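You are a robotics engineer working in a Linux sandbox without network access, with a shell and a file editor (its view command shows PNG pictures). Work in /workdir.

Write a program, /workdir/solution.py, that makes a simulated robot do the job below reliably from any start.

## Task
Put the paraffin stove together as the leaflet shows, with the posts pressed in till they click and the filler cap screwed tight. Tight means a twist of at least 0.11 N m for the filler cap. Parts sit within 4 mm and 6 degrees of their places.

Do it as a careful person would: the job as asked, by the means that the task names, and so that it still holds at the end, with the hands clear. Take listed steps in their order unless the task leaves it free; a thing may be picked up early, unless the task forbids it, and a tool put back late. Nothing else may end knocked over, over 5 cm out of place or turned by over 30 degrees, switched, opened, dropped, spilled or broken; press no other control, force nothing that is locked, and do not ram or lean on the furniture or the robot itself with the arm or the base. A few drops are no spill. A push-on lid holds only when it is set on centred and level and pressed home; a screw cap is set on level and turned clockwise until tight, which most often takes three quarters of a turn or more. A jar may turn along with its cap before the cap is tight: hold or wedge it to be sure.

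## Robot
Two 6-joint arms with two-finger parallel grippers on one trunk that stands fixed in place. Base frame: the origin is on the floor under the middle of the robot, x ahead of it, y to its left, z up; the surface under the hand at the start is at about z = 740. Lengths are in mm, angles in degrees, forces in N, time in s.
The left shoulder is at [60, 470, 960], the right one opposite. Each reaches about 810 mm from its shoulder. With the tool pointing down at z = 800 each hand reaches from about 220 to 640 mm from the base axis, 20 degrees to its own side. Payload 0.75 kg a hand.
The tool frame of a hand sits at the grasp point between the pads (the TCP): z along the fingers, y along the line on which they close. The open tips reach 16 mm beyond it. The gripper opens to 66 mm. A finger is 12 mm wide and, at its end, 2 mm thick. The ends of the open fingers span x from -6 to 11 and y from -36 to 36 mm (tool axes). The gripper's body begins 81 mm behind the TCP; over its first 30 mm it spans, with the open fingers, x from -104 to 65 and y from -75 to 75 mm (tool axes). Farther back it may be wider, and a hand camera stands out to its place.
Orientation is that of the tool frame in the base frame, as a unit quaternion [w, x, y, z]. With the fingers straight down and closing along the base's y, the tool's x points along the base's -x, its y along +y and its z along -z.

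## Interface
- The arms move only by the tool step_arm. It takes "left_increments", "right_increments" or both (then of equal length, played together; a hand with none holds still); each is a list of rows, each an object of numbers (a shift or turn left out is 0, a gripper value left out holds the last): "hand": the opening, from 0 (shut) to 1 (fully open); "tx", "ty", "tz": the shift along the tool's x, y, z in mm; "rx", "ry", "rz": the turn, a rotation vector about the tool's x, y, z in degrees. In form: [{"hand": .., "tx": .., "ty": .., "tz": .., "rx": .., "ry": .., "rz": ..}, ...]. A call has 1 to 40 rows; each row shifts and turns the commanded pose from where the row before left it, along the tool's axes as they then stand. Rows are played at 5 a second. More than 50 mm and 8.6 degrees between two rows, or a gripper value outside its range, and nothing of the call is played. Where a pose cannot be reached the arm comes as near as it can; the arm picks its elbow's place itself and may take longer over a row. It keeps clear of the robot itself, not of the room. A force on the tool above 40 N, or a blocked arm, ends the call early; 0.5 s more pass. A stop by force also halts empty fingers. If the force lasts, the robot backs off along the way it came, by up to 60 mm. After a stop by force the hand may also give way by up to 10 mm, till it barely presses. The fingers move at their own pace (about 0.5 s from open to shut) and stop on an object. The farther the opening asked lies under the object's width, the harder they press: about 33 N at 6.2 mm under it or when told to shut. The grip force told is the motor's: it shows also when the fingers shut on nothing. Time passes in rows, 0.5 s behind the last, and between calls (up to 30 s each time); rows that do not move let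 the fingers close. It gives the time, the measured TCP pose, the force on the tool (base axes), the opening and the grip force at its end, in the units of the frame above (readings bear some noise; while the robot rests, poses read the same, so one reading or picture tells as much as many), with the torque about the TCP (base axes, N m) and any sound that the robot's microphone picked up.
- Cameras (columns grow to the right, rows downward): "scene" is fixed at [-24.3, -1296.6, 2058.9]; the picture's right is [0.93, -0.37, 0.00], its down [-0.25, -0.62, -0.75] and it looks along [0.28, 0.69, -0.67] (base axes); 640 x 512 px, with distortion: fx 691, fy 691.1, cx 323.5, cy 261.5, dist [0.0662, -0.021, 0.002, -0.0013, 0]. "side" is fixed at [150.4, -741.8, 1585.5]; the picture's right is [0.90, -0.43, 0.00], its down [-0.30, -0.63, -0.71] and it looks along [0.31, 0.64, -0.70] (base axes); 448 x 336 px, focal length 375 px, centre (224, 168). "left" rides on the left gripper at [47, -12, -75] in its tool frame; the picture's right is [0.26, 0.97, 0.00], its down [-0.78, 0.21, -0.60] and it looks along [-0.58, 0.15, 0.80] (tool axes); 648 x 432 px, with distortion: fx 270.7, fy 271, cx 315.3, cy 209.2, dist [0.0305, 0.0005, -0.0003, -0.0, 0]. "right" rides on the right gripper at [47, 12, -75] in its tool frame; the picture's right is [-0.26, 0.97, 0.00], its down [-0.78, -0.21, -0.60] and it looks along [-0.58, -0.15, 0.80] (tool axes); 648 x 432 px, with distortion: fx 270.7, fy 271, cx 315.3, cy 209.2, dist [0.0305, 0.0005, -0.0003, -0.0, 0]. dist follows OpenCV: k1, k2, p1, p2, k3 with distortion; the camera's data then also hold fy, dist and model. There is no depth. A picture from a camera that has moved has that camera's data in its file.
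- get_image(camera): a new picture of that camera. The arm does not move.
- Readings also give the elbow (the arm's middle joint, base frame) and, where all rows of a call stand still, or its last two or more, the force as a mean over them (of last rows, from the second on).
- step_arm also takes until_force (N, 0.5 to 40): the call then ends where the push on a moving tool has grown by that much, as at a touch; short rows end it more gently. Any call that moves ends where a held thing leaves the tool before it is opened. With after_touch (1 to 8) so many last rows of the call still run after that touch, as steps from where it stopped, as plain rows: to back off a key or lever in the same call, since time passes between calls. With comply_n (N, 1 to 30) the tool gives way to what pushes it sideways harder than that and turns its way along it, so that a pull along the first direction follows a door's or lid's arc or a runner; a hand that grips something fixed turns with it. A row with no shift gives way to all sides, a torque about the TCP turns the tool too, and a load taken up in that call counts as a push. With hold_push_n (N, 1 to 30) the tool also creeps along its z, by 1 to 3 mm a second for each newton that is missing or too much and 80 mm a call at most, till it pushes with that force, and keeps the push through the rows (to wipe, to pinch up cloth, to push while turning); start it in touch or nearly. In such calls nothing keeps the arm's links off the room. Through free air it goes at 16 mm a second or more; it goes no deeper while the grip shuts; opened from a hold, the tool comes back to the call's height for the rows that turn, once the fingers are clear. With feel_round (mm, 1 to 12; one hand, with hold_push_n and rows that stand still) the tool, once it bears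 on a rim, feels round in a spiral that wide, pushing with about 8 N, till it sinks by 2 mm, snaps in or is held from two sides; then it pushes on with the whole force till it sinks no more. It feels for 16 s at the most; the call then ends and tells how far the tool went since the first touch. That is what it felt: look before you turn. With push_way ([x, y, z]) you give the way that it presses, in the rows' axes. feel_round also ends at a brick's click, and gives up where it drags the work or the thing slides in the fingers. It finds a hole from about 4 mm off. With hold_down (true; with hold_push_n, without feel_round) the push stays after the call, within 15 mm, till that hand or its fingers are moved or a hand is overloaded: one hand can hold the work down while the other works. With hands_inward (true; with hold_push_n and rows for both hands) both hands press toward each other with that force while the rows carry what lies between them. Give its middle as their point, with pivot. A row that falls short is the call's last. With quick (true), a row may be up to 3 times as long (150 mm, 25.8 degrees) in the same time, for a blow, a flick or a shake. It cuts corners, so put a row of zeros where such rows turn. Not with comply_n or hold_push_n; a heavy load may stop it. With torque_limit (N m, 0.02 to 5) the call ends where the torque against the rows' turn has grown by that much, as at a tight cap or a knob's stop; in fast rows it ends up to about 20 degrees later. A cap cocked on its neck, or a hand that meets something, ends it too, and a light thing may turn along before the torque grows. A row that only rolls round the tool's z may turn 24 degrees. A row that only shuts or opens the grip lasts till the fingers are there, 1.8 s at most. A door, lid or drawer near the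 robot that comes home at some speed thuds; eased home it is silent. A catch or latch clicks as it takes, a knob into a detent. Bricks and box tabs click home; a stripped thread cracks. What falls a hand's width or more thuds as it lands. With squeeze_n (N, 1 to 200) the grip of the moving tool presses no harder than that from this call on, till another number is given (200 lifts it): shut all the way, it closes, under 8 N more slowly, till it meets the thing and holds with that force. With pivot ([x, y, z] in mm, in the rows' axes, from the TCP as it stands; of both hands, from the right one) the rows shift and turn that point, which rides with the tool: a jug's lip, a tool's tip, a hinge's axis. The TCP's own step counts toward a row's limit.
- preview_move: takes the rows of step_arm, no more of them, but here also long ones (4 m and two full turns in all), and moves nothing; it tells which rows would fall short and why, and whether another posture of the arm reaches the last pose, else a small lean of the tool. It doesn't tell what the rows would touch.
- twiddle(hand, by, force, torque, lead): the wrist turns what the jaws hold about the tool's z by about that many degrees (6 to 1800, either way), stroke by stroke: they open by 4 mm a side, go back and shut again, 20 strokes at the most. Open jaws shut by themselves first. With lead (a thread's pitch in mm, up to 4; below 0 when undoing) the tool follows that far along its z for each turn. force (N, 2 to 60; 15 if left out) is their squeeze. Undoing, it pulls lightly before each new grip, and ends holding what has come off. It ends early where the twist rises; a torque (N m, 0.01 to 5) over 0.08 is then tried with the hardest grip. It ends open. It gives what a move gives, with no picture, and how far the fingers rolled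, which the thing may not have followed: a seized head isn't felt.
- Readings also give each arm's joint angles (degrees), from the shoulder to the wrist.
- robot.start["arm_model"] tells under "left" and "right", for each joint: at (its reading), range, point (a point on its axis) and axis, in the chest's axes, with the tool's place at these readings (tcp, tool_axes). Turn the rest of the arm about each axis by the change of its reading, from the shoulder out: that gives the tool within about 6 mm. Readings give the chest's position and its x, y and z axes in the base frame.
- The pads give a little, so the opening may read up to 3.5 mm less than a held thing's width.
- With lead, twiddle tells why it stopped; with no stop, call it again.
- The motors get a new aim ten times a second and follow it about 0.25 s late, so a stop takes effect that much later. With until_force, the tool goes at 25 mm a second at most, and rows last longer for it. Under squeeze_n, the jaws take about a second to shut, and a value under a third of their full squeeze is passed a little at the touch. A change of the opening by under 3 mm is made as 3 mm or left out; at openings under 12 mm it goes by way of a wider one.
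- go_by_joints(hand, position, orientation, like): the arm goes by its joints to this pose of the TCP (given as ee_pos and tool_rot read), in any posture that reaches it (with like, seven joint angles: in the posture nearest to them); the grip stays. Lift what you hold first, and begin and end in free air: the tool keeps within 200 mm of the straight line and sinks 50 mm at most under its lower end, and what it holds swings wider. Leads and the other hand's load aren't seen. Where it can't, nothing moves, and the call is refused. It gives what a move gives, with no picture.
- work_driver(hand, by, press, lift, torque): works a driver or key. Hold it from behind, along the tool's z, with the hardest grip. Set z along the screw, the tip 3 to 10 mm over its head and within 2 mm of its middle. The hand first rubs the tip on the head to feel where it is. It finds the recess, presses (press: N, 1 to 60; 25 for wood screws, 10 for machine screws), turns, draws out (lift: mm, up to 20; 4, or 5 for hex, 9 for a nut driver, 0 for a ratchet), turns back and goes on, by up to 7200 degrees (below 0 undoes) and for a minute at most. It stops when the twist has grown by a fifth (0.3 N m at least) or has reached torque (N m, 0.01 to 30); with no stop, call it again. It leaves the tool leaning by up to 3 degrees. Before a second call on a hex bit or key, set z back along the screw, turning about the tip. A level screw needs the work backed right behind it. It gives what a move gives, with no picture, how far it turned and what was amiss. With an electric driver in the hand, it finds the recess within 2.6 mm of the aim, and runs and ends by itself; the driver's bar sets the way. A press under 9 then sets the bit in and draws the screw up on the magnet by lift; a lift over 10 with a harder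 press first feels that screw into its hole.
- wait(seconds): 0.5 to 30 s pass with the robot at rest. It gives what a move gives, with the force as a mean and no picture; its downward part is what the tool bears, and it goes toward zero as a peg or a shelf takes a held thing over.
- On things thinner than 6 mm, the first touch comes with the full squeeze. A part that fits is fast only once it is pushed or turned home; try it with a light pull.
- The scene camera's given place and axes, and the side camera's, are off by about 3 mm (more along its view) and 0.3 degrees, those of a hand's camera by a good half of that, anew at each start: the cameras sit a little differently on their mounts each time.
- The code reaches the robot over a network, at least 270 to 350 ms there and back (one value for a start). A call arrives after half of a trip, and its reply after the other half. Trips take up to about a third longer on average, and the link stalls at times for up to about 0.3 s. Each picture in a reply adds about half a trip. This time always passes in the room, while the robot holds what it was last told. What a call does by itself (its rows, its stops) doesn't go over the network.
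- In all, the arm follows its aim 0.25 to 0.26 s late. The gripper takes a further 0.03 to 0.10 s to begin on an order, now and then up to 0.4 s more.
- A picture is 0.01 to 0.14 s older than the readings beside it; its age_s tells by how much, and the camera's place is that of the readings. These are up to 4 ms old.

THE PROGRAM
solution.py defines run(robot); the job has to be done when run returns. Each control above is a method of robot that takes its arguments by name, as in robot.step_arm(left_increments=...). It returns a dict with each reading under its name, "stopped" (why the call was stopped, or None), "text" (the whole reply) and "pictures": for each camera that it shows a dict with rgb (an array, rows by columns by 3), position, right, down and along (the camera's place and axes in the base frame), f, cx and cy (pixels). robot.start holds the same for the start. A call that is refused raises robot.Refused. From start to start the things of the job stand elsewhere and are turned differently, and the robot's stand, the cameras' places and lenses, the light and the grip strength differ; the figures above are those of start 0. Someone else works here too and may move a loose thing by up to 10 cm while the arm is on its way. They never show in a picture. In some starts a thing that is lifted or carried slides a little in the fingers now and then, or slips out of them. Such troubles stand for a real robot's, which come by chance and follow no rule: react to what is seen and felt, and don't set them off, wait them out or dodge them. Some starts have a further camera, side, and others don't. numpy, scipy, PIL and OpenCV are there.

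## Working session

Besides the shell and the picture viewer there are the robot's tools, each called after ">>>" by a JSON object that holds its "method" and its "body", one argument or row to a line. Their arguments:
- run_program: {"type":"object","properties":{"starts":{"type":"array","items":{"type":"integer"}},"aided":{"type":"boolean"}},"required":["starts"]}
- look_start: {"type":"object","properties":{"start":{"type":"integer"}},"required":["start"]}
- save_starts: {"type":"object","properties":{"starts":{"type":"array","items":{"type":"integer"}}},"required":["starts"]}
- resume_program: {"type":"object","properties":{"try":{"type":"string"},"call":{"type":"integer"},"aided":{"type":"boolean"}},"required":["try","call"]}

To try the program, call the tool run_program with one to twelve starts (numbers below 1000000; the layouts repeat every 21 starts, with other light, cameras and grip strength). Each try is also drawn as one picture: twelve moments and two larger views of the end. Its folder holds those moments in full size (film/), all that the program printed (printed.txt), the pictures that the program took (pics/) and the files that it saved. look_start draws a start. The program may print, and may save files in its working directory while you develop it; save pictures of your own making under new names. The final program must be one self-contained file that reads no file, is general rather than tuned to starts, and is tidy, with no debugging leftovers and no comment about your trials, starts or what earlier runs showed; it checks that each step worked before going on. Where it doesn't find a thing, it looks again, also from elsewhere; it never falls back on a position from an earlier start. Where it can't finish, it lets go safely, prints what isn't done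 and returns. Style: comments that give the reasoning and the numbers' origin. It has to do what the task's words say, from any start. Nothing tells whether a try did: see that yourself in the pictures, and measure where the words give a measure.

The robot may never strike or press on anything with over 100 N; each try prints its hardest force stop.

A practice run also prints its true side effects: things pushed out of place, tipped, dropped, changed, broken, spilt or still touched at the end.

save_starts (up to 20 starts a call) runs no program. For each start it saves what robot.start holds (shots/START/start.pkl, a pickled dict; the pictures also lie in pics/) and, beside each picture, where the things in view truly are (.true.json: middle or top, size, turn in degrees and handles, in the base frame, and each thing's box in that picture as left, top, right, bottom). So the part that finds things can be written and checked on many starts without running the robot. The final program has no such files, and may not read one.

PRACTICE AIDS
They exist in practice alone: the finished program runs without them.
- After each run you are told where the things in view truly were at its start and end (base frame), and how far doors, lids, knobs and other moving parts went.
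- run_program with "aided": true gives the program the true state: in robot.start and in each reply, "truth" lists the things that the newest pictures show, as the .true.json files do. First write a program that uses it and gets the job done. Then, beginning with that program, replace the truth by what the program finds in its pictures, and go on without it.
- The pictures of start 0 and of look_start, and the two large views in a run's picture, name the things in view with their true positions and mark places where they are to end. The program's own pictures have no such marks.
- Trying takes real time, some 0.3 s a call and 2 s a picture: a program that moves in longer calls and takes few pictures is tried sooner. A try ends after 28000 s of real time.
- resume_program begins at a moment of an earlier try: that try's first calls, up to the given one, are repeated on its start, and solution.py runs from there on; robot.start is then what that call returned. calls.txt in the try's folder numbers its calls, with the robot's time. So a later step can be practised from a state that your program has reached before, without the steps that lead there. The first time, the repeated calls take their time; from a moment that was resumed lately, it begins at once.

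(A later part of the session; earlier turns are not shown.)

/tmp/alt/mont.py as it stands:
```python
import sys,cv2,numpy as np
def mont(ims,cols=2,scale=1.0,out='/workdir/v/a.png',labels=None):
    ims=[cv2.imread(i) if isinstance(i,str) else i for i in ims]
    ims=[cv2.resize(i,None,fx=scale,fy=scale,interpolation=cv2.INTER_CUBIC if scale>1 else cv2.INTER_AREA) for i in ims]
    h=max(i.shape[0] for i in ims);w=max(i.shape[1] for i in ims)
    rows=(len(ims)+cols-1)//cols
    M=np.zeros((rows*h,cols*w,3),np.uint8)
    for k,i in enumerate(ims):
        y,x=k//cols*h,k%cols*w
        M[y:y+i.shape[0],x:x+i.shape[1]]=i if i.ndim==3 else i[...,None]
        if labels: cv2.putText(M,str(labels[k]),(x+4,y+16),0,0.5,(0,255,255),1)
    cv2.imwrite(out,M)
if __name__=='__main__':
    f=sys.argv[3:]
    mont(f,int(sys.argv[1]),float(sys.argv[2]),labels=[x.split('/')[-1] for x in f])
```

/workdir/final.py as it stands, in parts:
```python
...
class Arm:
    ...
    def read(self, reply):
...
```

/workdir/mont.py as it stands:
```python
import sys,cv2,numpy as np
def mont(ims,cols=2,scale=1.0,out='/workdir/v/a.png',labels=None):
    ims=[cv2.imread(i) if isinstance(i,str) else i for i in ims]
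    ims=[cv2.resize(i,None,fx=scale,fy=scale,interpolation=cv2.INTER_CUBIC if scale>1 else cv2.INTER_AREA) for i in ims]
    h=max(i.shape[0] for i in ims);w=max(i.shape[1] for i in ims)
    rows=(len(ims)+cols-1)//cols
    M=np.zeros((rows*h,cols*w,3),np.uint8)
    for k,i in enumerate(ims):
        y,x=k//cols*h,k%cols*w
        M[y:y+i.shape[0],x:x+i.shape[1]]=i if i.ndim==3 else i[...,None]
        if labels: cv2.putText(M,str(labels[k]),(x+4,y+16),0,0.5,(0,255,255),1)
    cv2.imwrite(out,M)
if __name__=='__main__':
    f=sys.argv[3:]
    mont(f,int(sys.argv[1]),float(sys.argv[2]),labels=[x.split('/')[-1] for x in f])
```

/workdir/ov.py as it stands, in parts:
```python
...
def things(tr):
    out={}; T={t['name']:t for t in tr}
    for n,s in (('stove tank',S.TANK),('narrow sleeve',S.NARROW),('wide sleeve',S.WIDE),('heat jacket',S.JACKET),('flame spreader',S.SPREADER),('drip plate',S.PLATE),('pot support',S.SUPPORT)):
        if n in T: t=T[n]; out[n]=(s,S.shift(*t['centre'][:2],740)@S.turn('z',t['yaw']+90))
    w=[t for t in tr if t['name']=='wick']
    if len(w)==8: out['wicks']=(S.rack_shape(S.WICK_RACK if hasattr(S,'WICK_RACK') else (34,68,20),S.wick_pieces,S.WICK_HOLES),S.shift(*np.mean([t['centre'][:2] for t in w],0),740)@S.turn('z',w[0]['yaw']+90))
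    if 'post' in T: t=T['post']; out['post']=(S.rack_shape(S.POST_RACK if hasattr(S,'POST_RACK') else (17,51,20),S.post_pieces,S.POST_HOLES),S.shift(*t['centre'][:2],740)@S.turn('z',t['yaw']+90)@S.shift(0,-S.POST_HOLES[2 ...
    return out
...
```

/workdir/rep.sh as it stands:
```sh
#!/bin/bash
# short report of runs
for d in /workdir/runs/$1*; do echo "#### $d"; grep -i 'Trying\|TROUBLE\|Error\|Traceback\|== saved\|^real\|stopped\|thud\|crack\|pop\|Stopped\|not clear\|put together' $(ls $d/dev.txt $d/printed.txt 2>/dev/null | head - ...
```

```bash
cd /workdir; ./rep.sh 053; grep -n "cap" runs/053_start39/dev.txt | cut -c1-220 | head -40
```

```text
#### /workdir/runs/053_start37
s0@50 s1@106 s2@307 s3@423 s4@499 s5@532 s6@556 real 1269s cpu 132s calls 560
#### /workdir/runs/053_start38
s0@50 Trying again, as the filler cap did not go in.
s1@118 s2@312 s3@423 s4@506 s5@539 s6@563 real 1312s cpu 130s calls 567
#### /workdir/runs/053_start39
s0@50 Trying again, as the tank is not where it should be.
Trying again, as the filler cap did not go in.
Trying again, as the filler cap did not go in.
Trying again, as the filler cap did not go in.
Trying again, as the filler cap did not go in.
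Trying again, as the filler cap did not go in.
Trying again, as the filler cap did not go in.
  [158] !! step_arm stopped in row 5 (left hand): the force on the tool passed its limit at 44 N (the readings are from after the stop); the commanded
Trying again, as stopped in row 5 (left hand): the force on the tool passed its limit at 44 N (the readings are from after the stop); the commanded po
  [181] !! step_arm stopped in row 5 (left hand): the force on the tool passed its limit at 44 N (the readings are from after the stop); the commanded
Trying again, as stopped in row 5 (left hand): the force on the tool passed its limit at 44 N (the readings are from after the stop); the commanded po
  [202] !! step_arm stopped in row 5 (left hand): the force on the tool passed its limit at 43 N (the readings are from after the stop); the commanded
TROUBLE stopped in row 5 (left hand): the force on the tool passed its limit at 43 N (the readings are from after the stop); the commanded pose is now
end@202 real 526s cpu 58s calls 203
#### /workdir/runs/053_start40
s0@50 s1@107 s2@305 s3@413 s4@488 s5@522 s6@545 real 1249s cpu 127s calls 548
#### /workdir/runs/053_start41
s0@50 s1@105 s2@313 s3@425 s4@501 s5@533 s6@555 real 1303s cpu 128s calls 559
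#### /workdir/runs/053_start42
s0@50 s1@103 s2@306 Trying again, as the wide sleeve is not where it should be.
s3@429 s4@504 s5@538 s6@561 real 1343s cpu 141s calls 565
#### /workdir/runs/053_start43
s0@50 s1@106 s2@309   [373] !! step_arm stopped in row 8 (right hand): the held thing left the tool; the commanded pose is now the measured one ['heard: thud', 'stopped i
Trying again, as stopped in row 8 (right hand): the held thing left the tool; the commanded pose is now the measured one.
  [424] !! step_arm stopped in row 12 (right hand): the held thing left the tool; the commanded pose is now the measured one ['heard: thud', 'stopped 
Trying again, as stopped in row 12 (right hand): the held thing left the tool; the commanded pose is now the measured one.
s3@461 s4@540 s5@574 s6@599 real 1420s cpu 171s calls 603
#### /workdir/runs/053_start44
s0@50 Trying again, as the filler cap did not go in.
Trying again, as the filler cap did not go in.
s1@135 s2@335 s3@448 s4@529 s5@565 Trying again, as the pot support is not seated.
s6@590 real 1362s cpu 139s calls 594
#### /workdir/runs/053_start45
s0@50 s1@108 s2@309 s3@424 s4@503 s5@537 s6@555 real 1310s cpu 124s calls 558
#### /workdir/runs/053_start46
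s0@50 s1@107 Trying again, as the wick did not go in.
s2@323 s3@433 s4@510 s5@545 s6@570 real 1323s cpu 132s calls 574
#### /workdir/runs/053_start47
s0@50 s1@107 s2@307 s3@416 s4@485 s5@522 s6@548 real 1261s cpu 128s calls 551
#### /workdir/runs/053_start56
s0@50 s1@108 s2@307   [401] !! step_arm stopped in row 6 (right hand): the held thing left the tool; the commanded pose is now the measured one ['stopped in row 6 (right 
Trying again, as stopped in row 6 (right hand): the held thing left the tool; the commanded pose is now the measured one.
s3@439 s4@524 s5@556 s6@582 real 1365s cpu 133s calls 586
24:  guess filler cap [300.76  88.82 739.03] 0.0 17.3 [300.76  88.81 739.03] 0.0
26:plan filler cap left 9.4 16.0 [-58.  43.  98.  -1.  23.   2.] [-58.  55.  59.  14.  55. -52.]
37:held filler cap [ 1.21 -0.02 -1.59 -0.6  -1.19  0.16] [0.32, 0.32, 0.61, 0.61] [560.86  19.26   7.3 ]
39:Trying again, as the filler cap did not go in.
40:held filler cap [ 1.18 -0.01 -1.61 -0.51 -1.01  0.14] [0.32, 0.32, 0.54, 0.54] [560.8   19.17   7.31]
42:Trying again, as the filler cap did not go in.
43:held filler cap [ 0.94 -0.01 -1.53 -0.58 -0.02  0.15] [0.3, 0.3, 0.54, 0.54] [560.67  19.08   7.32]
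45:Trying again, as the filler cap did not go in.
46:held filler cap [ 0.88 -0.02 -1.54 -0.64  0.33  0.16] [0.29, 0.29, 0.55, 0.55] [560.6   19.18   7.31]
48:Trying again, as the filler cap did not go in.
49:held filler cap [ 0.76 -0.02 -1.58 -0.69  0.91  0.17] [0.27, 0.27, 0.53, 0.53] [560.77  19.01   7.33]
51:Trying again, as the filler cap did not go in.
52:held filler cap [ 0.72 -0.03 -1.52 -0.78  1.01  0.19] [0.27, 0.27, 0.53, 0.53] [560.8   19.04   7.27]
54:Trying again, as the filler cap did not go in.
55:held filler cap [ 0.46 -0.04 -1.57 -0.83  2.47  0.2 ] [0.29, 0.3, 0.56, 0.57] [560.71  19.28   7.3 ]
57:check filler cap [-0.29 -0.23 -0.67 -0.44 -0.39 40.01] [0.37, 0.38, 0.77, 0.78]
```

```bash
cd /workdir; sed -n 1,140p runs/053_start39/dev.txt | cut -c1-260
```

```text
calibration 13 7 6 1
  guess pot support [ 360.53 -309.16  740.03] 0.0 82.0 [ 359.36 -309.53  740.03] 0.0
  guess pot support [ 359.45 -310.28  740.03] 0.0 80.5 [ 358.79 -310.2   740.03] 0.0
  guess heat jacket [ 565.13 -210.51  739.89] 0.0 94.2 [ 566.1  -209.87  739.9 ] 0.0
  guess heat jacket [ 566.51 -210.78  739.93] 0.0 94.1 [ 566.52 -210.06  739.93] 0.0
  guess heat jacket [ 566.82 -207.89  739.9 ] 0.0 94.7 [ 566.52 -208.66  739.9 ] 0.0
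  guess heat jacket [ 566.13 -209.3   739.89] 0.0 94.2 [ 566.36 -209.32  739.9 ] 0.0
  guess wide sleeve [ 581.24 -363.35  740.5 ] 0.0 94.4 [ 582.46 -363.49  740.53] 0.0
  guess wide sleeve [ 583.25 -363.29  740.52] 0.0 93.0 [ 582.92 -363.39  740.54] 0.0
  guess wide sleeve [ 582.58 -363.12  740.5 ] 0.0 94.5 [ 582.78 -363.35  740.53] 0.0
  guess wide sleeve [ 582.59 -363.65  740.53] 0.0 93.7 [ 582.76 -363.53  740.55] 0.0
  guess flame spreader [ 297.39 -138.86  739.51] 0.0 40.0 [ 297.44 -138.85  739.52] 0.0
  guess narrow sleeve [ 394.45 -154.65  739.61] 0.0 27.9 [ 394.42 -154.66  739.61] 0.0
  guess drip plate [377.74 307.79 738.45] 0.0 121.2 [377.43 307.5  738.46] 0.0
  guess drip plate [377.44 308.39 738.41] 0.0 121.0 [377.32 307.68 738.42] 0.0
  guess wick rack [588.62 259.51 739.06] 0.0 154.9 [588.44 259.66 739.05] 0.0
  guess wick rack [589.27 259.5  739.07] 0.0 154.3 [588.59 259.64 739.06] 0.0
  guess wick rack [588.8  259.28 739.08] 0.0 155.4 [588.49 259.59 739.07] 0.0
  guess wick rack [589.06 259.85 739.06] 0.0 154.4 [588.53 259.75 739.05] 0.0
  guess post rack [560.7  421.77 738.88] 0.0 134.8 [560.94 421.57 738.9 ] 0.0
  guess post rack [561.53 421.34 738.96] 0.0 134.4 [561.14 421.5  738.98] 0.0
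  guess post rack [561.35 421.08 738.93] 0.0 134.4 [561.13 421.39 738.95] 0.0
  guess post rack [561.23 421.93 738.88] 0.0 134.6 [561.07 421.57 738.9 ] 0.0
  guess filler cap [300.76  88.82 739.03] 0.0 17.3 [300.76  88.81 739.03] 0.0
== saved s0 at call 50 t=140.3
plan filler cap left 9.4 16.0 [-58.  43.  98.  -1.  23.   2.] [-58.  55.  59.  14.  55. -52.]
miss [-1.37  2.11 -0.17] [-0.03 -0.2   0.37  0.18  0.12 -0.13] [ 0.08 -0.11 -0.06 -0.03]
miss [-0.36 -0.49  0.43] [-0.03 -0.15  0.19 -0.26  0.06  0.42] [ 0.06 -0.08 -0.07 -0.04]
grasp [-0.56 -0.07 -0.5 ] opening 31.7 [0.59, 0.59]
   evidence tank 0.15 1 -9.6 best 3.0
Trying again, as the tank is not where it should be.
   evidence tank 0.15 1 -29.8 best 3.0
  guess tank [561.75  20.11 739.6 ] 0.0 99.0 [561.13  19.54 739.6 ] 0.0
  guess tank [561.85  19.57 739.6 ] 0.0 99.1 [561.18  19.38 739.6 ] 0.0
  guess tank [561.59  19.49 739.6 ] 0.0 99.0 [561.11  19.35 739.6 ] 0.0
making room for left
held filler cap [ 1.21 -0.02 -1.59 -0.6  -1.19  0.16] [0.32, 0.32, 0.61, 0.61] [560.86  19.26   7.3 ]
  lower -1.9,-0.2,11.0 -0.1,1.8,6.8 -1.1,1.9,2.6 -0.1,-0.3,2.7 0.2,-1.3,1.2/5 z 7.2 tilt 0.5 [-0.4 -0.9  5.5]
Trying again, as the filler cap did not go in.
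held filler cap [ 1.18 -0.01 -1.61 -0.51 -1.01  0.14] [0.32, 0.32, 0.54, 0.54] [560.8   19.17   7.31]
  lower -0.4,-0.2,8.6 -0.9,1.0,3.4 -0.6,1.2,2.5 0.6,0.3,0.3/6 z 6.3 tilt 0.1 [ 1.2 -3.2  7. ]
Trying again, as the filler cap did not go in.
held filler cap [ 0.94 -0.01 -1.53 -0.58 -0.02  0.15] [0.3, 0.3, 0.54, 0.54] [560.67  19.08   7.32]
  lower -0.7,0.6,9.2 -0.6,0.5,6.8 -0.6,0.3,0.7 0.4,0.1,-0.1/5 z 5.9 tilt 0.3 [-1.1 -1.2  5.7]
Trying again, as the filler cap did not go in.
held filler cap [ 0.88 -0.02 -1.54 -0.64  0.33  0.16] [0.29, 0.29, 0.55, 0.55] [560.6   19.18   7.31]
  lower -0.2,0.9,8.7 -0.6,0.7,4.5 -0.7,1.0,4.0 -0.2,0.6,3.5 -0.0,-0.6,1.8 0.3,-0.9,0.4/7 z 6.4 tilt 0.4 [-0.1 -1.4  7.8]
Trying again, as the filler cap did not go in.
held filler cap [ 0.76 -0.02 -1.58 -0.69  0.91  0.17] [0.27, 0.27, 0.53, 0.53] [560.77  19.01   7.33]
  lower -1.6,1.1,11.1 -0.7,0.6,7.4 -0.8,1.6,3.7 0.8,-0.0,1.9 0.1,-0.5,1.4 -0.1,-0.8,0.5/5 z 6.5 tilt 0.7 [ 0.  -1.5  5.5]
Trying again, as the filler cap did not go in.
held filler cap [ 0.72 -0.03 -1.52 -0.78  1.01  0.19] [0.27, 0.27, 0.53, 0.53] [560.8   19.04   7.27]
  lower -1.2,0.5,10.1 -0.4,2.6,4.3 -0.3,-0.7,4.5 0.2,0.6,0.4 -0.7,-1.3,0.4 -0.3,-1.1,-0.1/5 z 5.9 tilt 0.4 [-1.3 -0.5  5.5]
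Trying again, as the filler cap did not go in.
held filler cap [ 0.46 -0.04 -1.57 -0.83  2.47  0.2 ] [0.29, 0.3, 0.56, 0.57] [560.71  19.28   7.3 ]
  lower -0.1,0.5,9.9 -0.6,1.0,6.7 -0.9,0.9,3.6 -0.7,0.7,2.2 -0.6,0.6,2.4 0.4,0.1,0.7 0.2,-1.0,0.5 -1.1,-0.0,-1.8 -0.0,-0.0,-2.4 -0.1,-0.3,-4.7 0.3,-0.3,-6.8/4 0.7,-1.3,-7.2/9 z -1.2 tilt 0.8 [-2.9  0.8 10.1]
check filler cap [-0.29 -0.23 -0.67 -0.44 -0.39 40.01] [0.37, 0.38, 0.77, 0.78]
   press [0. 0. 0.] 139.6 [-3.9 -2.6  5.2] []
   press [0.95 0.12 0.03] 139.4 [-5.  -1.   8.3] []
   press [ 1.05  0.12 -0.07] 139.4 [-1.3 -1.3 12.6] []
   press [0.93 0.02 0.  ] 139.5 [ 0.3  1.8 14. ] []
hold tank [ 31.  69.  42.  31.  41. -53.] 10.588270071393026 [ 3.6  4.5 18.4]
miss [-8.92  9.51 16.74] [-0.04 -4.88  6.34  0.01 -2.88  0.06] [-0.32  0.31 -0.3  -0.06]
miss [-7.93  8.6  16.54] [-0.01 -7.27  9.53 -0.1  -4.39  0.23] [-0.44  0.43 -0.37 -0.13]
miss [-6.32  6.11 16.03] [-0.05 -8.2   9.93 -0.16 -4.74  0.31] [-0.56  0.55 -0.43 -0.19]
  [158] !! step_arm stopped in row 5 (left hand): the force on the tool passed its limit at 44 N (the readings are from after the stop); the commanded pose is now the measured one ['stops so far: 1, the hardest at 44 N', 'stopped in row 5 (left hand): the forc
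Trying again, as stopped in row 5 (left hand): the force on the tool passed its limit at 44 N (the readings are from after the stop); the commanded pose is now the measured one.
  [159] !! wait None ['stops so far: 1, the hardest at 44 N']
  [160] !! go_by_joints None ['stops so far: 1, the hardest at 44 N']
  [161] !! step_arm None ['stops so far: 1, the hardest at 44 N']
  [162] !! step_arm None ['stops so far: 1, the hardest at 44 N']
  [163] !! wait None ['stops so far: 1, the hardest at 44 N']
  [164] !! go_by_joints None ['stops so far: 1, the hardest at 44 N']
  [165] !! step_arm None ['stops so far: 1, the hardest at 44 N']
  [166] !! step_arm None ['stops so far: 1, the hardest at 44 N']
  [168] !! step_arm None ['stops so far: 1, the hardest at 44 N']
  [169] !! step_arm None ['stops so far: 1, the hardest at 44 N']
  [170] !! step_arm None ['stops so far: 1, the hardest at 44 N']
  [171] !! step_arm None ['stops so far: 1, the hardest at 44 N']
  [172] !! step_arm None ['stops so far: 1, the hardest at 44 N']
   press [0. 0. 0.] 139.4 [-2.3 -0.5  5. ] []
  [173] !! step_arm None ['stops so far: 1, the hardest at 44 N']
   press [ 0.98  0.22 -0.16] 139.4 [-4.5 -1.   8.3] []
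  [174] !! step_arm None ['stops so far: 1, the hardest at 44 N']
   press [ 0.92  0.17 -0.08] 139.6 [-2.9  0.5 11. ] []
  [175] !! step_arm None ['stops so far: 1, the hardest at 44 N']
   press [0.96 0.25 0.02] 139.8 [-3.7  1.  14.6] []
  [176] !! step_arm None ['stops so far: 1, the hardest at 44 N']
hold tank [ 30.  69.  41.  31.  42. -54.] 9.825119086808513 [ 3.1  4.5 19.2]
  [178] !! step_arm None ['stops so far: 1, the hardest at 44 N']
miss [-11.27  13.    16.22] [ 0.03 -5.01  6.64 -0.07 -2.84  0.14] [-0.73  0.69 -0.6  -0.37]
  [179] !! step_arm None ['stops so far: 1, the hardest at 44 N']
miss [-9.35 10.69 16.2 ] [-0.01 -5.63  6.28  0.03 -2.68  0.22] [-0.85  0.81 -0.66 -0.44]
  [180] !! step_arm None ['stops so far: 1, the hardest at 44 N']
miss [-8.33  8.76 15.68] [ 0.01 -6.83  7.24 -0.17 -3.11  0.24] [-0.97  0.93 -0.72 -0.5 ]
  [181] !! step_arm stopped in row 5 (left hand): the force on the tool passed its limit at 44 N (the readings are from after the stop); the commanded pose is now the measured one ['stops so far: 2, the hardest at 44 N', 'stopped in row 5 (left hand): the forc
Trying again, as stopped in row 5 (left hand): the force on the tool passed its limit at 44 N (the readings are from after the stop); the commanded pose is now the measured one.
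  [182] !! wait None ['stops so far: 2, the hardest at 44 N']
  [183] !! go_by_joints None ['stops so far: 2, the hardest at 44 N']
  [184] !! step_arm None ['stops so far: 2, the hardest at 44 N']
  [185] !! step_arm None ['stops so far: 2, the hardest at 44 N']
  [186] !! wait None ['stops so far: 2, the hardest at 44 N']
  [187] !! go_by_joints None ['stops so far: 2, the hardest at 44 N']
  [188] !! step_arm None ['stops so far: 2, the hardest at 44 N']
  [189] !! step_arm None ['stops so far: 2, the hardest at 44 N']
   evidence tank 0.15 1 -9.1 best 3.0
   evidence tank 1 1 20.1 best 3.0
  [191] !! step_arm None ['stops so far: 2, the hardest at 44 N']
  [192] !! step_arm None ['stops so far: 2, the hardest at 44 N']
  [193] !! step_arm None ['stops so far: 2, the hardest at 44 N']
  [194] !! step_arm None ['stops so far: 2, the hardest at 44 N']
  [195] !! step_arm None ['stops so far: 2, the hardest at 44 N']
  [196] !! step_arm None ['stops so far: 2, the hardest at 44 N']
   press [0. 0. 0.] 139.4 [0.4 0.2 6.1] []
  [197] !! step_arm None ['stops so far: 2, the hardest at 44 N']
   press [ 0.36 -0.09 -0.28] 138.9 [-2.5 -1.5 14.2] []
  [198] !! step_arm None ['stops so far: 2, the hardest at 44 N']
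hold tank [ 30.  70.  41.  32.  42. -53.] 9.663602530310072 [-2.6 -0.3 16.4]
  [200] !! step_arm None ['stops so far: 2, the hardest at 44 N']
miss [-16.44  18.25  16.79] [ 0.04 -5.29  6.95 -0.24 -3.04  0.09] [-1.18  1.09 -0.87 -0.67]
  [201] !! step_arm None ['stops so far: 2, the hardest at 44 N']
miss [-15.22  15.74  16.66] [-0.11 -7.09  8.92 -0.07 -4.17  0.07] [-1.3   1.21 -0.93 -0.73]
  [202] !! step_arm stopped in row 5 (left hand): the force on the tool passed its limit at 43 N (the readings are from after the stop); the commanded pose is now the measured one ['stops so far: 3, the hardest at 44 N', 'stopped in row 5 (left hand): the forc
TROUBLE stopped in row 5 (left hand): the force on the tool passed its limit at 43 N (the readings are from after the stop); the commanded pose is now the measured one
== saved end at call 202 t=431.8
real 526s cpu 58s calls 203
```

```bash
cd /workdir; python3 - <<'E'
s=open('src/a_geo.py').read()
doc='''"""Puts the paraffin stove together: filler cap, wicks, narrow and wide sleeve, heat jacket, flame
spreader, posts, drip plate and pot support, in the leaflet's order.

The fits have about a millimetre of play, while the arms' readings are off by centimetres. So all rests
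on the hand cameras: models of the parts are fitted to the edges in their pictures, and one Gaussian
belief ties together the arms' errors and the poses of all things. For each part one hand takes it, both
cameras measure how it is held, it is lowered by feel, and its seat is checked in new pictures. A step
that goes wrong raises Trouble, and is taken up again from the state that is then seen.
"""
'''
if not s.startswith('"""'):
    open('src/a_geo.py','w').write(doc+s)
E
python3 build.py; cp final.py solution.py; python3 -c "import ast;ast.parse(open('solution.py').read())"; grep -n "log(\|# dev\|scores" solution.py; wc solution.py; python3 -m pyflakes solution.py 2>&1 | head; cat t77.py
```

```text
670:        red, green, blue = cv2.split(np.log(self.image + 10))
 1809 11888 94553 solution.py
python3.13: No module named pyflakes
from lg import *
import sys,re
name=sys.argv[1]
for d in sys.argv[2:]:
    R=Run(d); out=[]; tank=None; last=None
    for i,(n,kw,r) in enumerate(R.log):
        T={t['name']:t for t in r.get('truth') or []}
        tank=T.get('stove tank',tank)
        if name in T and tank and n=='get_image':
            o=np.subtract(T[name]['centre'],tank['centre'])
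            if np.hypot(*o[:2])<30:
                s=f"{i}:({o[0]:.0f},{o[1]:.0f},{o[2]+790:.0f})"
                if s.split(':')[1]!=last: out.append(s)
                last=s.split(':')[1]
    f=glob.glob(R.d+'/dev.txt') or glob.glob(R.d+'/printed.txt'); txt=open(f[0]).read()
    print(d,' '.join(out),'| check',[m.split()[:2] for m in re.findall('check '+name+r' \[(.*?)\]',txt)])
```

>>> {"method": "run_program", "body": {
  "starts": [57,58]
}}

```text
start 57: the program ran to its end; ended at 1216 s after 581 calls; force stops 0; side effects: none; picture: runs/054_start57/film.png
truly, at the start (base frame, mm): stove tank middle [506.0, 23.0, 790.0], turned -97.0 degrees; wick middle [566.0, 319.0, 803.0], turned -89.0 degrees; wick middle [566.0, 285.0, 803.0], turned -89.0 degrees; wick middle [567.0, 251.0, 803.0], turned -89.0 degrees; wick middle [567.0, 217.0, 803.0], turned -89.0 degrees; wick middle [602.0, 319.0, 803.0], turned -89.0 degrees; wick middle [602.0, 285.0, 803.0], turned -89.0 degrees; wick middle [603.0, 251.0, 803.0], turned -89.0 degrees; wick middle [603.0, 217.0, 803.0], turned -89.0 degrees; narrow sleeve middle [408.0, -164.0, 780.0], turned -91.0 degrees; wide sleeve middle [582.0, -360.0, 780.0], turned -63.0 degrees; heat jacket middle [543.0, -213.0, 780.0], turned -89.0 degrees; flame spreader middle [303.0, -141.0, 752.0], turned -93.0 degrees; drip plate middle [392.0, 333.0, 748.0], turned -91.0 degrees; pot support middle [344.0, -329.0, 756.0], turned -88.0 degrees; post middle [636.0, 439.0, 814.0], turned -81.0 degrees
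truly, at the end (base frame, mm): stove tank middle [509.0, 22.0, 790.0], turned -96.0 degrees; wick middle [545.0, 33.0, 803.0], turned -86.0 degrees; wick middle [527.0, 55.0, 803.0], turned -77.0 degrees; wick middle [498.0, 58.0, 803.0], turned -67.0 degrees; wick middle [473.0, 11.0, 803.0], turned -112.0 degrees; wick middle [476.0, 40.0, 803.0], turned -84.0 degrees; wick middle [490.0, -12.0, 803.0], turned -87.0 degrees; wick middle [519.0, -15.0, 803.0], turned -87.0 degrees; wick middle [542.0, 3.0, 803.0], turned -107.0 degrees; narrow sleeve middle [510.0, 22.0, 872.0], turned 12.0 degrees; wide sleeve middle [510.0, 23.0, 872.0], turned 9.0 degrees; heat jacket middle [510.0, 22.0, 872.0], turned -110.0 degrees; flame spreader middle [510.0, 22.0, 916.0], turned 30.0 degrees; drip plate middle [509.0, 23.0, 926.0], turned 143.0 degrees; pot support middle [508.0, 23.0, 937.0], turned 175.0 degrees; post middle [606.0, 11.0, 864.0], turned -64.0 degrees
Trying again, as stopped in row 9 (left hand): the held thing left the tool; the commanded pose is now the measured one.
The stove is put together.

start 58: the program ran to its end; ended at 1146 s after 568 calls; force stops 0; side effects: none; picture: runs/054_start58/film.png
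truly, at the start (base frame, mm): stove tank middle [523.0, 34.0, 790.0], turned -86.0 degrees; wick middle [598.0, 308.0, 803.0], turned -77.0 degrees; wick middle [605.0, 275.0, 803.0], turned -77.0 degrees; wick middle [612.0, 242.0, 803.0], turned -77.0 degrees; wick middle [620.0, 209.0, 803.0], turned -77.0 degrees; wick middle [633.0, 316.0, 803.0], turned -77.0 degrees; wick middle [640.0, 283.0, 803.0], turned -77.0 degrees; wick middle [648.0, 250.0, 803.0], turned -77.0 degrees; wick middle [655.0, 216.0, 803.0], turned -77.0 degrees; narrow sleeve middle [416.0, -162.0, 780.0], turned -97.0 degrees; wide sleeve middle [574.0, -360.0, 780.0], turned -79.0 degrees; heat jacket middle [569.0, -194.0, 780.0], turned -98.0 degrees; flame spreader middle [303.0, -158.0, 752.0], turned -78.0 degrees; drip plate middle [393.0, 351.0, 748.0], turned -89.0 degrees; pot support middle [348.0, -309.0, 756.0], turned -87.0 degrees; post middle [580.0, 486.0, 814.0], turned -102.0 degrees
truly, at the end (base frame, mm): stove tank middle [526.0, 34.0, 790.0], turned -87.0 degrees; narrow sleeve middle [526.0, 35.0, 872.0], turned 176.0 degrees; wide sleeve middle [526.0, 36.0, 872.0], turned 18.0 degrees; heat jacket middle [526.0, 34.0, 872.0], turned -119.0 degrees; flame spreader middle [527.0, 35.0, 916.0], turned 145.0 degrees; drip plate middle [525.0, 35.0, 926.0], turned 153.0 degrees; pot support middle [525.0, 32.0, 937.0], turned 2.0 degrees; post middle [482.0, -53.0, 864.0], turned 153.0 degrees; post middle [472.0, 116.0, 864.0], turned 173.0 degrees; post middle [623.0, 40.0, 864.0], turned 154.0 degrees; filler cap middle [431.0, 28.0, 805.0], turned -116.0 degrees; post block middle [576.0, 454.0, 760.0], turned -100.0 degrees; wick block middle [625.0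, 262.0, 760.0], turned -78.0 degrees
The stove is put together.
```

```bash
cd /workdir; cat lg.py; for r in 37 38 40 41 42 43 44 45 46 47 56; do echo "== $r"; grep -A3 "^plan filler cap\|^held filler cap" runs/053_start$r/dev.txt | grep "^plan\|^held\|lower" | cut -c1-250; done
```

```text
import pickle,glob,cv2,numpy as np,stove as S
from mont import mont
np.set_printoptions(precision=2,suppress=True,linewidth=200)
def rundir(r): return sorted(glob.glob(f'/workdir/runs/{r}*'))[0]
class Run:
    def __init__(s,r):
        s.d=rundir(r); D=pickle.load(open(s.d+'/log.pkl','rb')); s.log=D['log']; s.fits=D['fits']; s.D=D
        s.pc=[e for e in s.log if e[0]=='get_image']; f=sorted(glob.glob(s.d+'/pics/*.png'),key=lambda p:int(p.split('/')[-1].split('_')[0])); s.files=f[len(f)-len(s.pc):]
    def bgr(s,n): return cv2.imread(s.files[n-1])
    def picture(s,n):
        e=s.pc[n-1]; p=dict(e[2]['pictures'][e[1]['camera']]); p['rgb']=s.bgr(n)[...,::-1].copy(); return p
    def view(s,n,free=None):
        class A:
            q=None; opening=66; belief=S.Belief(); mount=np.eye(4); mount_errors=belief.add(np.zeros(6))
            def pose(s,x=None,q=None): return S.shift(0,0,0)
        h=S.View.hide; S.View.hide=lambda *a:None; v=S.View(s.picture(n),A(),A()); S.View.hide=h
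        if free is not None: v.free=np.unpackbits(free).reshape(v.free.shape).astype(np.float32)
        return v
    def show(s,f,size=420,pose=None,prior=True,full=False,draw=True):
        v=s.view(f['n'],f['free']); T=f['pose']@S.to_pose(f['change']) if pose is None else pose
        E=S.Edges(v,f['shape'],T,f['others']); E0=S.Edges(v,f['shape'],f['pose'],f['others'])
        uv=np.vstack([E.pixels,E0.pixels]) 
        if not len(uv) or full: uv=np.array([[0,0],[648,432.]])
        c=(uv.max(0)+uv.min(0))/2; hw=max((uv.max(0)-uv.min(0)).max()/2*(1 if full else 1.1)+(0 if full else 8),35)
        k=size/2/hw; M=np.array([[k,0,size/2-k*c[0]],[0,k,size/2-k*c[1]]]); im=cv2.warpAffine(s.bgr(f['n']),M,(size,size),flags=cv2.INTER_CUBIC)
        for e,col in ([(E0,(255,255,0))] if prior else [])+[(E,(255,0,255))]:
            for u in (e.pixels@M[:,:2].T+M[:,2]) if draw else (): cv2.circle(im,(int(u[0]*16),int(u[1]*16)),13,col,-1,cv2.LINE_AA,4)
        cv2.putText(im,f"{f['n']} {f['arm'][0]} {f['name']} {f['score']:.2f}",(4,14),0,.5,(0,255,255),1); return im
== 37
plan filler cap left 9.6 16.0 [-57.  46.  90.  -3.  28.   2.] [-53.  56.  56.  10.  56. -43.]
held filler cap [ 1.28 -0.08 -1.93 -0.12 -1.06  0.03] [0.31, 0.31, 0.64, 0.64] [523.39  30.39   3.36]
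  lower -0.3,-0.8,12.7 1.2,-0.2,10.4 -0.2,-0.0,7.0 -0.2,-0.1,3.6 -0.3,-0.5,0.5 -0.5,-0.3,-3.3 -0.8,0.0,-6.5/4 -0.6,-0.0,-6.6/10 z -0.6 tilt 0.5 [-3.7  2.9 10.9]
== 38
plan filler cap left 10.8 8.0 [-58.  45.  93.   0.  36.   0.] [-57.  51.  66.   7.  59. -51.]
held filler cap [ 0.75  0.03 -2.09 -0.15 -1.12  0.02] [0.36, 0.36, 0.63, 0.63] [455.73  41.09  -0.49]
  lower -0.6,1.1,11.3 -0.6,1.0,8.3 -0.9,1.2,3.8 -0.1,0.4,3.7 -0.0,-0.4,0.9/2 -0.0,-0.5,0.7/3 0.9,-0.8,-2.0/5 z 4.0 tilt 0.8 [-2.6  0.2  5.9]
held filler cap [-0.28 -0.01 -1.66 -0.71  2.98  0.07] [0.38, 0.38, 0.6, 0.65] [455.6   41.17  -0.45]
  lower 0.2,1.7,11.2 -1.9,0.0,7.6 0.7,0.2,6.5 -0.5,-0.1,3.9 1.0,0.6,1.5 -0.2,0.2,-0.3 -0.6,-0.1,-2.7 -0.1,-0.4,-4.7 -0.1,-0.8,-6.1/7 z -0.1 tilt 0.3 [-0.9  1.7  8.5]
== 40
plan filler cap left 10.8 16.0 [-58.  45.  93.  -7.  28.  16.] [-54.  49.  69.  11.  50. -39.]
held filler cap [ 0.77 -0.02 -1.58 -0.87 -0.71  0.23] [0.32, 0.32, 0.59, 0.59] [490.28  35.82  -3.55]
  lower -0.8,-0.7,12.3 -0.5,0.3,8.5 -0.5,0.6,6.1 -0.5,0.8,2.3 -0.1,-0.5,2.3 0.4,-0.9,1.6/2 0.5,-0.8,1.2/4 0.4,-0.5,0.8/2 -0.7,0.8,-6.1 0.1,0.5,-7.1/8 z -1.1 tilt 0.0 [-2.4  0.   9.5]
== 41
plan filler cap left 10.8 16.0 [-56.  46.  92.  -2.  27.   4.] [-55.  49.  70.  12.  49. -40.]
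held filler cap [ 0.95  0.07 -1.86 -0.21 -1.2   0.06] [0.36, 0.36, 0.66, 0.66] [486.16  36.14  -3.13]
  lower -0.9,0.1,12.1 0.1,0.7,9.9 -0.6,-0.0,7.3 -0.1,0.5,3.2 0.0,0.3,0.8/3 -0.0,-0.3,-0.0/4 -0.3,-0.2,-6.3/4 -0.1,-0.5,-6.4/8 z -0.4 tilt 0.3 [-4.4  4.6  9.1]
== 42
plan filler cap left 10.8 16.0 [-57.  50.  83. -25.  40.  64.] [-52.  50.  68.   6.  50. -37.]
held filler cap [ 0.6  -0.34 -1.92 -0.03 -1.21  0.02] [0.34, 0.34, 0.66, 0.66] [500.08  34.73  -4.73]
  lower -0.7,0.5,12.4 -1.3,0.5,8.8 -1.4,0.6,4.8 -0.6,0.3,3.2 -0.4,-0.0,0.7 -0.4,0.1,-3.7 -0.1,-0.4,-4.8 -0.1,-0.3,-5.9/5 z 0.1 tilt 0.4 [-4.2  4.   6. ]
== 43
plan filler cap left 8.8 16.0 [-55.  40. 106.   1.  20.   8.] [-60.  56.  57.  18.  56. -51.]
held filler cap [ 1.01  0.31 -1.97 -0.48 -0.56  0.09] [0.29, 0.29, 0.64, 0.64] [485.17  13.57   4.34]
  lower -0.8,-0.3,11.9 -0.2,0.1,8.5 0.2,0.6,6.1 -0.5,1.2,1.2 -0.5,1.0,1.0 -0.1,-0.8,-0.7 0.0,-0.8,-1.6 -0.0,-0.9,-5.1 0.4,-0.6,-6.3/7 z -0.3 tilt 0.5 [-2.7  0.8  8.4]
== 44
plan filler cap left 10.9 16.0 [-56.  49.  85. -26.  43.  89.] [-51.  51.  67.   5.  47. -29.]
held filler cap [ 1.36 -0.06 -2.79 -0.43 -1.12  0.11] [0.31, 0.32, 0.65, 0.64] [506.98  27.02  -9.21]
  lower -2.5,0.7,10.9 -0.3,1.1,7.9 -0.1,0.6,6.5 -0.4,-0.0,3.4 -0.3,-0.8,0.8 0.1,-0.8,0.6/3 1.4,-0.5,-0.4/3 1.6,-0.5,-0.6/4 1.7,-0.9,-1.5/9 z 4.5 tilt 0.8 [0.4 2.  9.5]
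held filler cap [-1.12  0.07 -2.82  0.29 10.85 -0.14] [0.33, 0.33, 0.47, 0.58] [506.83  26.94  -9.16]
  lower 0.5,0.3,11.6 -1.4,-1.2,8.1 -0.3,0.8,5.0 -0.4,1.4,4.1 -1.5,0.5,2.7 -0.8,0.7,1.9 0.6,-0.9,2.1/3 0.7,-0.1,1.5 0.4,-0.5,1.3/5 z 7.3 tilt 0.6 [-3.1  3.5  5.9]
held filler cap [-1.1   0.12 -2.46  0.67 11.92 -0.1 ] [0.25, 0.25, 0.63, 0.63] [506.71  26.9   -9.17]
  lower -0.4,0.4,12.9 -0.7,0.8,8.9 -0.2,0.3,5.1 0.4,0.1,3.0 -0.5,-0.7,0.7/3 -0.7,-0.1,-0.9 -0.4,0.4,-4.1 -0.9,0.3,-6.6/2 -0.4,-0.1,-6.7/5 z -0.7 tilt 0.6 [-3.9  2.3  6.5]
== 45
plan filler cap left 9.3 16.0 [-52.  46.  92.   4.  27.  -0.] [-55.  57.  55.  13.  57. -38.]
held filler cap [ 1.19 -0.12 -1.91 -0.63 -1.46  0.17] [0.33, 0.33, 0.59, 0.59] [518.74  18.17   1.35]
  lower -1.1,1.2,8.6 0.5,-1.0,9.1 0.8,-1.4,6.4 -0.9,1.1,2.8 -1.2,1.4,1.3 -0.1,-0.8,1.6 1.2,-0.5,1.5/3 1.1,-0.2,1.1/4 -0.4,-0.3,-0.2 -0.2,0.9,-3.6 0.0,1.0,-6.4/6 z -0.4 tilt 0.4 [-3.5  3.2  6.6]
== 46
plan filler cap left 9.3 16.0 [-55.  41. 103.  -2.  21.  10.] [-58.  55.  58.  15.  56. -45.]
held filler cap [ 0.58 -0.08 -1.64  0.27 -0.71 -0.07] [0.31, 0.31, 0.64, 0.64] [494.4   16.24   3.07]
  lower -1.7,-0.3,10.3 0.4,-0.4,8.8 0.2,0.1,5.5 0.1,0.3,1.6 0.1,-0.0,0.0 0.0,0.5,-3.9 -0.4,0.3,-6.3/3 -0.3,0.3,-6.4/7 z -0.4 tilt 0.5 [-3.1  3.6  8.4]
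== 47
plan filler cap left 9.4 16.0 [-38.  39. 106. -23.  28.  76.] [-59.  54.  61.  17.  53. -48.]
held filler cap [ 0.61  0.08 -1.99 -0.06 -0.55  0.01] [0.31, 0.31, 0.67, 0.67] [488.62  26.94   3.34]
  lower -1.2,0.7,10.6 -1.4,0.7,7.1 0.8,0.4,6.5 0.7,0.6,6.1 0.5,0.2,5.8 0.0,-0.5,3.0 -0.1,-0.7,0.9/4 -1.0,-0.2,-3.3 -1.3,0.2,-6.1/5 z -0.1 tilt 0.2 [-1.5  0.3  5.9]
== 56
plan filler cap left 8.3 16.0 [-51.  40. 104. -27.  32.  84.] [-55.  59.  51.  12.  59. -38.]
held filler cap [ 0.14 -0.24 -2.12 -0.49 -1.61  0.12] [0.31, 0.31, 0.63, 0.63] [520.7    6.68  -0.25]
  lower -1.4,-1.0,12.0 -0.6,0.3,8.7 -0.9,0.8,4.3 1.3,0.4,3.4 0.8,-0.0,2.9 0.2,0.2,2.1 -0.2,0.2,-1.1 -1.1,0.8,-5.0 -1.0,0.3,-6.4/6 z -0.4 tilt 0.8 [-2.3  4.   6.4]
```

```bash
cd /workdir; cat > t78.py <<'E'
import glob,re,numpy as np,sys
np.set_printoptions(precision=2,suppress=True,linewidth=200)
for name in ('filler cap','wick','narrow sleeve','wide sleeve','heat jacket','flame spreader','drip plate','pot support'):
    v=[];w=[]
    for f in sorted(sum([glob.glob(f'runs/{r}*/dev.txt') for r in sys.argv[1:]],[])):
        t=open(f).read()
        m=[np.array(x.split(),float) for x in re.findall('check '+name+r' \[(.*?)\]',t)]
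        if name=='filler cap':
            if m: v.append(m[0])
            if len(m)>1: w.append(m[-1])
        else: v+=m
    for u in (v,w):
        if u:
            u=np.array(u); u=u[np.abs(u[:,:3]).max(1)<5]; print(name,len(u),'mean',u.mean(0)[:5],'sd',u.std(0)[:5],'max',np.hypot(u[:,0],u[:,1]).max().round(1))
E
python3 t78.py 046 051 053; python3 t77.py 'pot support' 053_start{37,38,40,41,42,43,44,45,46,47,56}
```

```text
filler cap 23 mean [-0.48 -0.01 -0.34 -0.2  -0.53] sd [0.09 0.17 0.16 0.24 0.12] max 0.6
filler cap 22 mean [-0.35 -0.06  0.34  0.21 -0.87] sd [0.14 0.18 0.22 0.2  0.18] max 0.6
wick 176 mean [-0.06 -0.06 -0.61 -0.01 -0.06] sd [0.14 0.15 0.18 0.15 0.13] max 0.6
narrow sleeve 22 mean [ 0.6   0.49  0.74 -0.13 -0.05] sd [0.26 0.31 0.15 0.1  0.11] max 1.4
wide sleeve 22 mean [ 0.59  0.7   0.81 -0.08 -0.09] sd [0.72 0.44 0.18 0.13 0.14] max 1.7
heat jacket 22 mean [ 1.05  0.36  0.53  0.04 -0.09] sd [0.72 0.43 0.34 0.17 0.13] max 2.0
flame spreader 22 mean [ 1.24  0.58  0.75  0.03 -0.02] sd [0.65 0.63 0.28 0.8  0.56] max 2.6
drip plate 20 mean [-0.09  0.76  1.13  0.33 -0.09] sd [0.77 0.69 0.18 0.2  0.16] max 1.8
pot support 22 mean [-0.49 -0.18 -0.    0.09 -0.32] sd [1.48 1.07 0.41 0.29 0.2 ] max 4.7
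053_start37 541:(0,3,969) 551:(0,2,940) 552:(0,2,939) 555:(-1,2,937) | check [['-1.03', '1.46']]
053_start38 548:(2,0,968) 558:(1,0,939) 562:(1,-1,937) | check [['1.49', '-1.01']]
053_start40 531:(2,1,964) 540:(2,-1,941) 541:(1,-1,940) 544:(1,-2,937) | check [['0.47', '-1.66']]
053_start41 542:(0,1,968) 550:(0,2,939) 554:(0,2,937) | check [['-0.42', '1.51']]
053_start42 547:(1,0,963) 548:(0,0,963) 556:(1,1,941) 557:(1,1,940) 560:(1,1,937) | check [['0.21', '0.68']]
053_start43 583:(1,1,967) 594:(1,0,940) 598:(0,-1,937) | check [['-0.33', '-0.22']]
053_start44 574:(1,1,965) 575:(1,1,964) 583:(-1,1,941) 587:(-3,0,937) | check [['-3.09', '-0.01']]
053_start45 546:(-1,2,966) 547:(0,2,966) 550:(0,-1,938) 554:(0,-1,937) | check [['0.52', '-1.26']]
053_start46 554:(0,3,965) 565:(0,0,939) 566:(0,0,938) 569:(0,0,937) | check [['-0.3', '0.27']]
053_start47 531:(1,1,966) 543:(-2,0,941) 547:(-2,-1,937) | check [['-1.53', '-0.79']]
053_start56 565:(2,3,967) 577:(1,0,938) 578:(1,0,937) | check [['0.13', '0.27']]
```

```bash
cd /workdir; cat dry.py; cat ed.py; cat off.py
```

```text
# kinematic dry run of the whole job with perfect arms and sight
from fake import *
import sys,traceback
S.log=lambda *a:None
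W=[]
def patch(B):
    def follow(s,path,width=None):
        P=np.array([s.q]+list(path)); j=np.abs(np.diff(P,axis=0)).max()
        if j>25 or P[:,4].min()<4 or np.abs(P[:,5]).max()>165 or np.abs(P[:,3]).max()>120 or P[:,2].min()<12 or P[:,4].max()>122: W.append((s.name,s.held and s.held.name,'jump',round(j),'lo',P.min(0).round(),'hi',P.max(0).round()))
        s.q=s.command=path[-1]
        if width is not None: s.opening=min(width,66)
    S.Arm.follow=follow
    def jump(s,pose): s.q=s.command=s.solve(pose); s.anchored=True
    S.Arm.jump=jump
    S.Arm.settle=lambda *a:None
    def relax(s,width=None):
        if width is not None: s.opening=min(width,66)
    S.Arm.relax=relax
    def grip(s,w,**k): s.opening=CUR[0].width-1 if w==0 else min(w,66)
    S.Arm.grip=grip
    S.Arm.has_clicked=lambda s:True
    H=S.Assembly
    H.photo=lambda *a:None; H.sight=lambda *a,**k:True; H.scores=lambda *a:0
    def touch(s,arm,point): arm.move(S.shift(*(point-arm.pose()[:3,3]))@arm.pose()); arm.force=np.array([0,0,20.]); return 0
    H.touch=touch; H.bear_down=lambda *a:None
    def lower(s,arm,part,seat): arm.move(s.aim(arm,seat,max(part.stop,0),arm.pose())); return max(part.stop,0)
    H.lower=lower
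    def tighten(s):
        arm,holder,seat=s.left,s.right,S.Seat(s.tank,S.shift(*S.NECK[:2],57.3)); grip=S.pointing((0,0,23),0,0,-20)
        s.travel(arm,S.shift(z=40)@seat.pose()@grip,width=42); s.hold_tank(holder,seat.pose()@grip@S.turn('z',20)); arm.move(seat.pose()@grip)
        arm.move(S.shift(z=45)@arm.pose()); holder.move(S.shift(z=40)@holder.pose())
    H.tighten_cap=tighten
CUR=[None]; f0=S.Assembly.fit; p0=S.Assembly.plan; M={}
def fit(s,arm,thing,part,seat): CUR[0]=part; return f0(s,arm,thing,part,seat)
S.Assembly.fit=fit
def lg(*a):
    if a[0]=='plan': M[a[1]]=min(M.get(a[1],(99,)),(a[3],a[2][0]))
S.log=lg
def dry(k,moved=None,rng=None):
    B=bench(k); patch(B); W.clear(); M.clear()
    for th,xy in ((B.cap,(310,120)),(B.posts,(620,440)),(B.wicks,(600,250))):
        if th.lost: th.put(B.table,S.shift(*xy)@S.turn('z',rng.uniform(-25,25)),np.zeros(6))
    note=''
    if moved:
        th=getattr(B,moved)
        for _ in range(200):
            d=S.polar(rng.uniform(30,100),rng.uniform(0,360)); p=S.shift(*d)@th.pose()@S.turn('z',rng.uniform(-30,30))
            if B.is_vacant(th,p) and p[0,3]-th.shape.radius>200: th.put(B.table,S.inv(B.table.pose())@p,np.zeros(6)); note=f'{moved} to {p[:2,3]}'; break
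    try:
        for name,step in B.steps()[1:]: step()
        B.clear_hands(); r='ok'
    except S.Trouble as e: r='TROUBLE '+str(e)
    print(k,note,r,{n[:9]:v for n,v in M.items() if v[0]<3 and not (n=='pot support' and v[0]>-3)},flush=True)
    for w in W: print('      ',*w)
if __name__=='__main__':
    rng=np.random.default_rng(int(sys.argv[1]))
    for k in range(int(sys.argv[1]),21,2): dry(k,rng.choice(sys.argv[2:]) if sys.argv[2:] else None,rng)
def sub(f,a,b,n=1):
    f='/workdir/src/'+[x for x in __import__('os').listdir('/workdir/src') if x.startswith(f) and x.endswith('.py')][0]
    s=open(f).read(); assert s.count(a)==n,(f,a,s.count(a)); open(f,'w').write(s.replace(a,b))
# offline: a bench from a pickle, views from a run's pictures
from lg import *
import harness
def bench(run,name):
    class Rb: fits=[]
    return harness.load(Rb,run,name)
def view(B,R,n):
    e=R.pc[n-1]; arm=B.left if e[1]['camera']=='left' else B.right
    i=[k for k,x in enumerate(R.log) if x is e][0]
    for a in (B.left,B.right):
        r=next(x[2] for x in R.log[i::-1] if a.name+'_ee_pos' in x[2]); x,c=B.belief.x.copy(),B.belief.cov.copy(); a.read(r)
    p=R.picture(n); arm.read_camera(S.camera_pose(p)); v=S.View(p,arm,B.other(arm)); v.n=n; return v
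def draw(v,shape,pose,col=(255,0,255),im=None):
    im=np.ascontiguousarray(v.image[...,::-1].clip(0,255).astype(np.uint8)) if im is None else im
    for u in S.Edges(v,shape,pose).pixels: cv2.circle(im,(int(u[0]*16),int(u[1]*16)),10,col,-1,cv2.LINE_AA,4)
    return im
```

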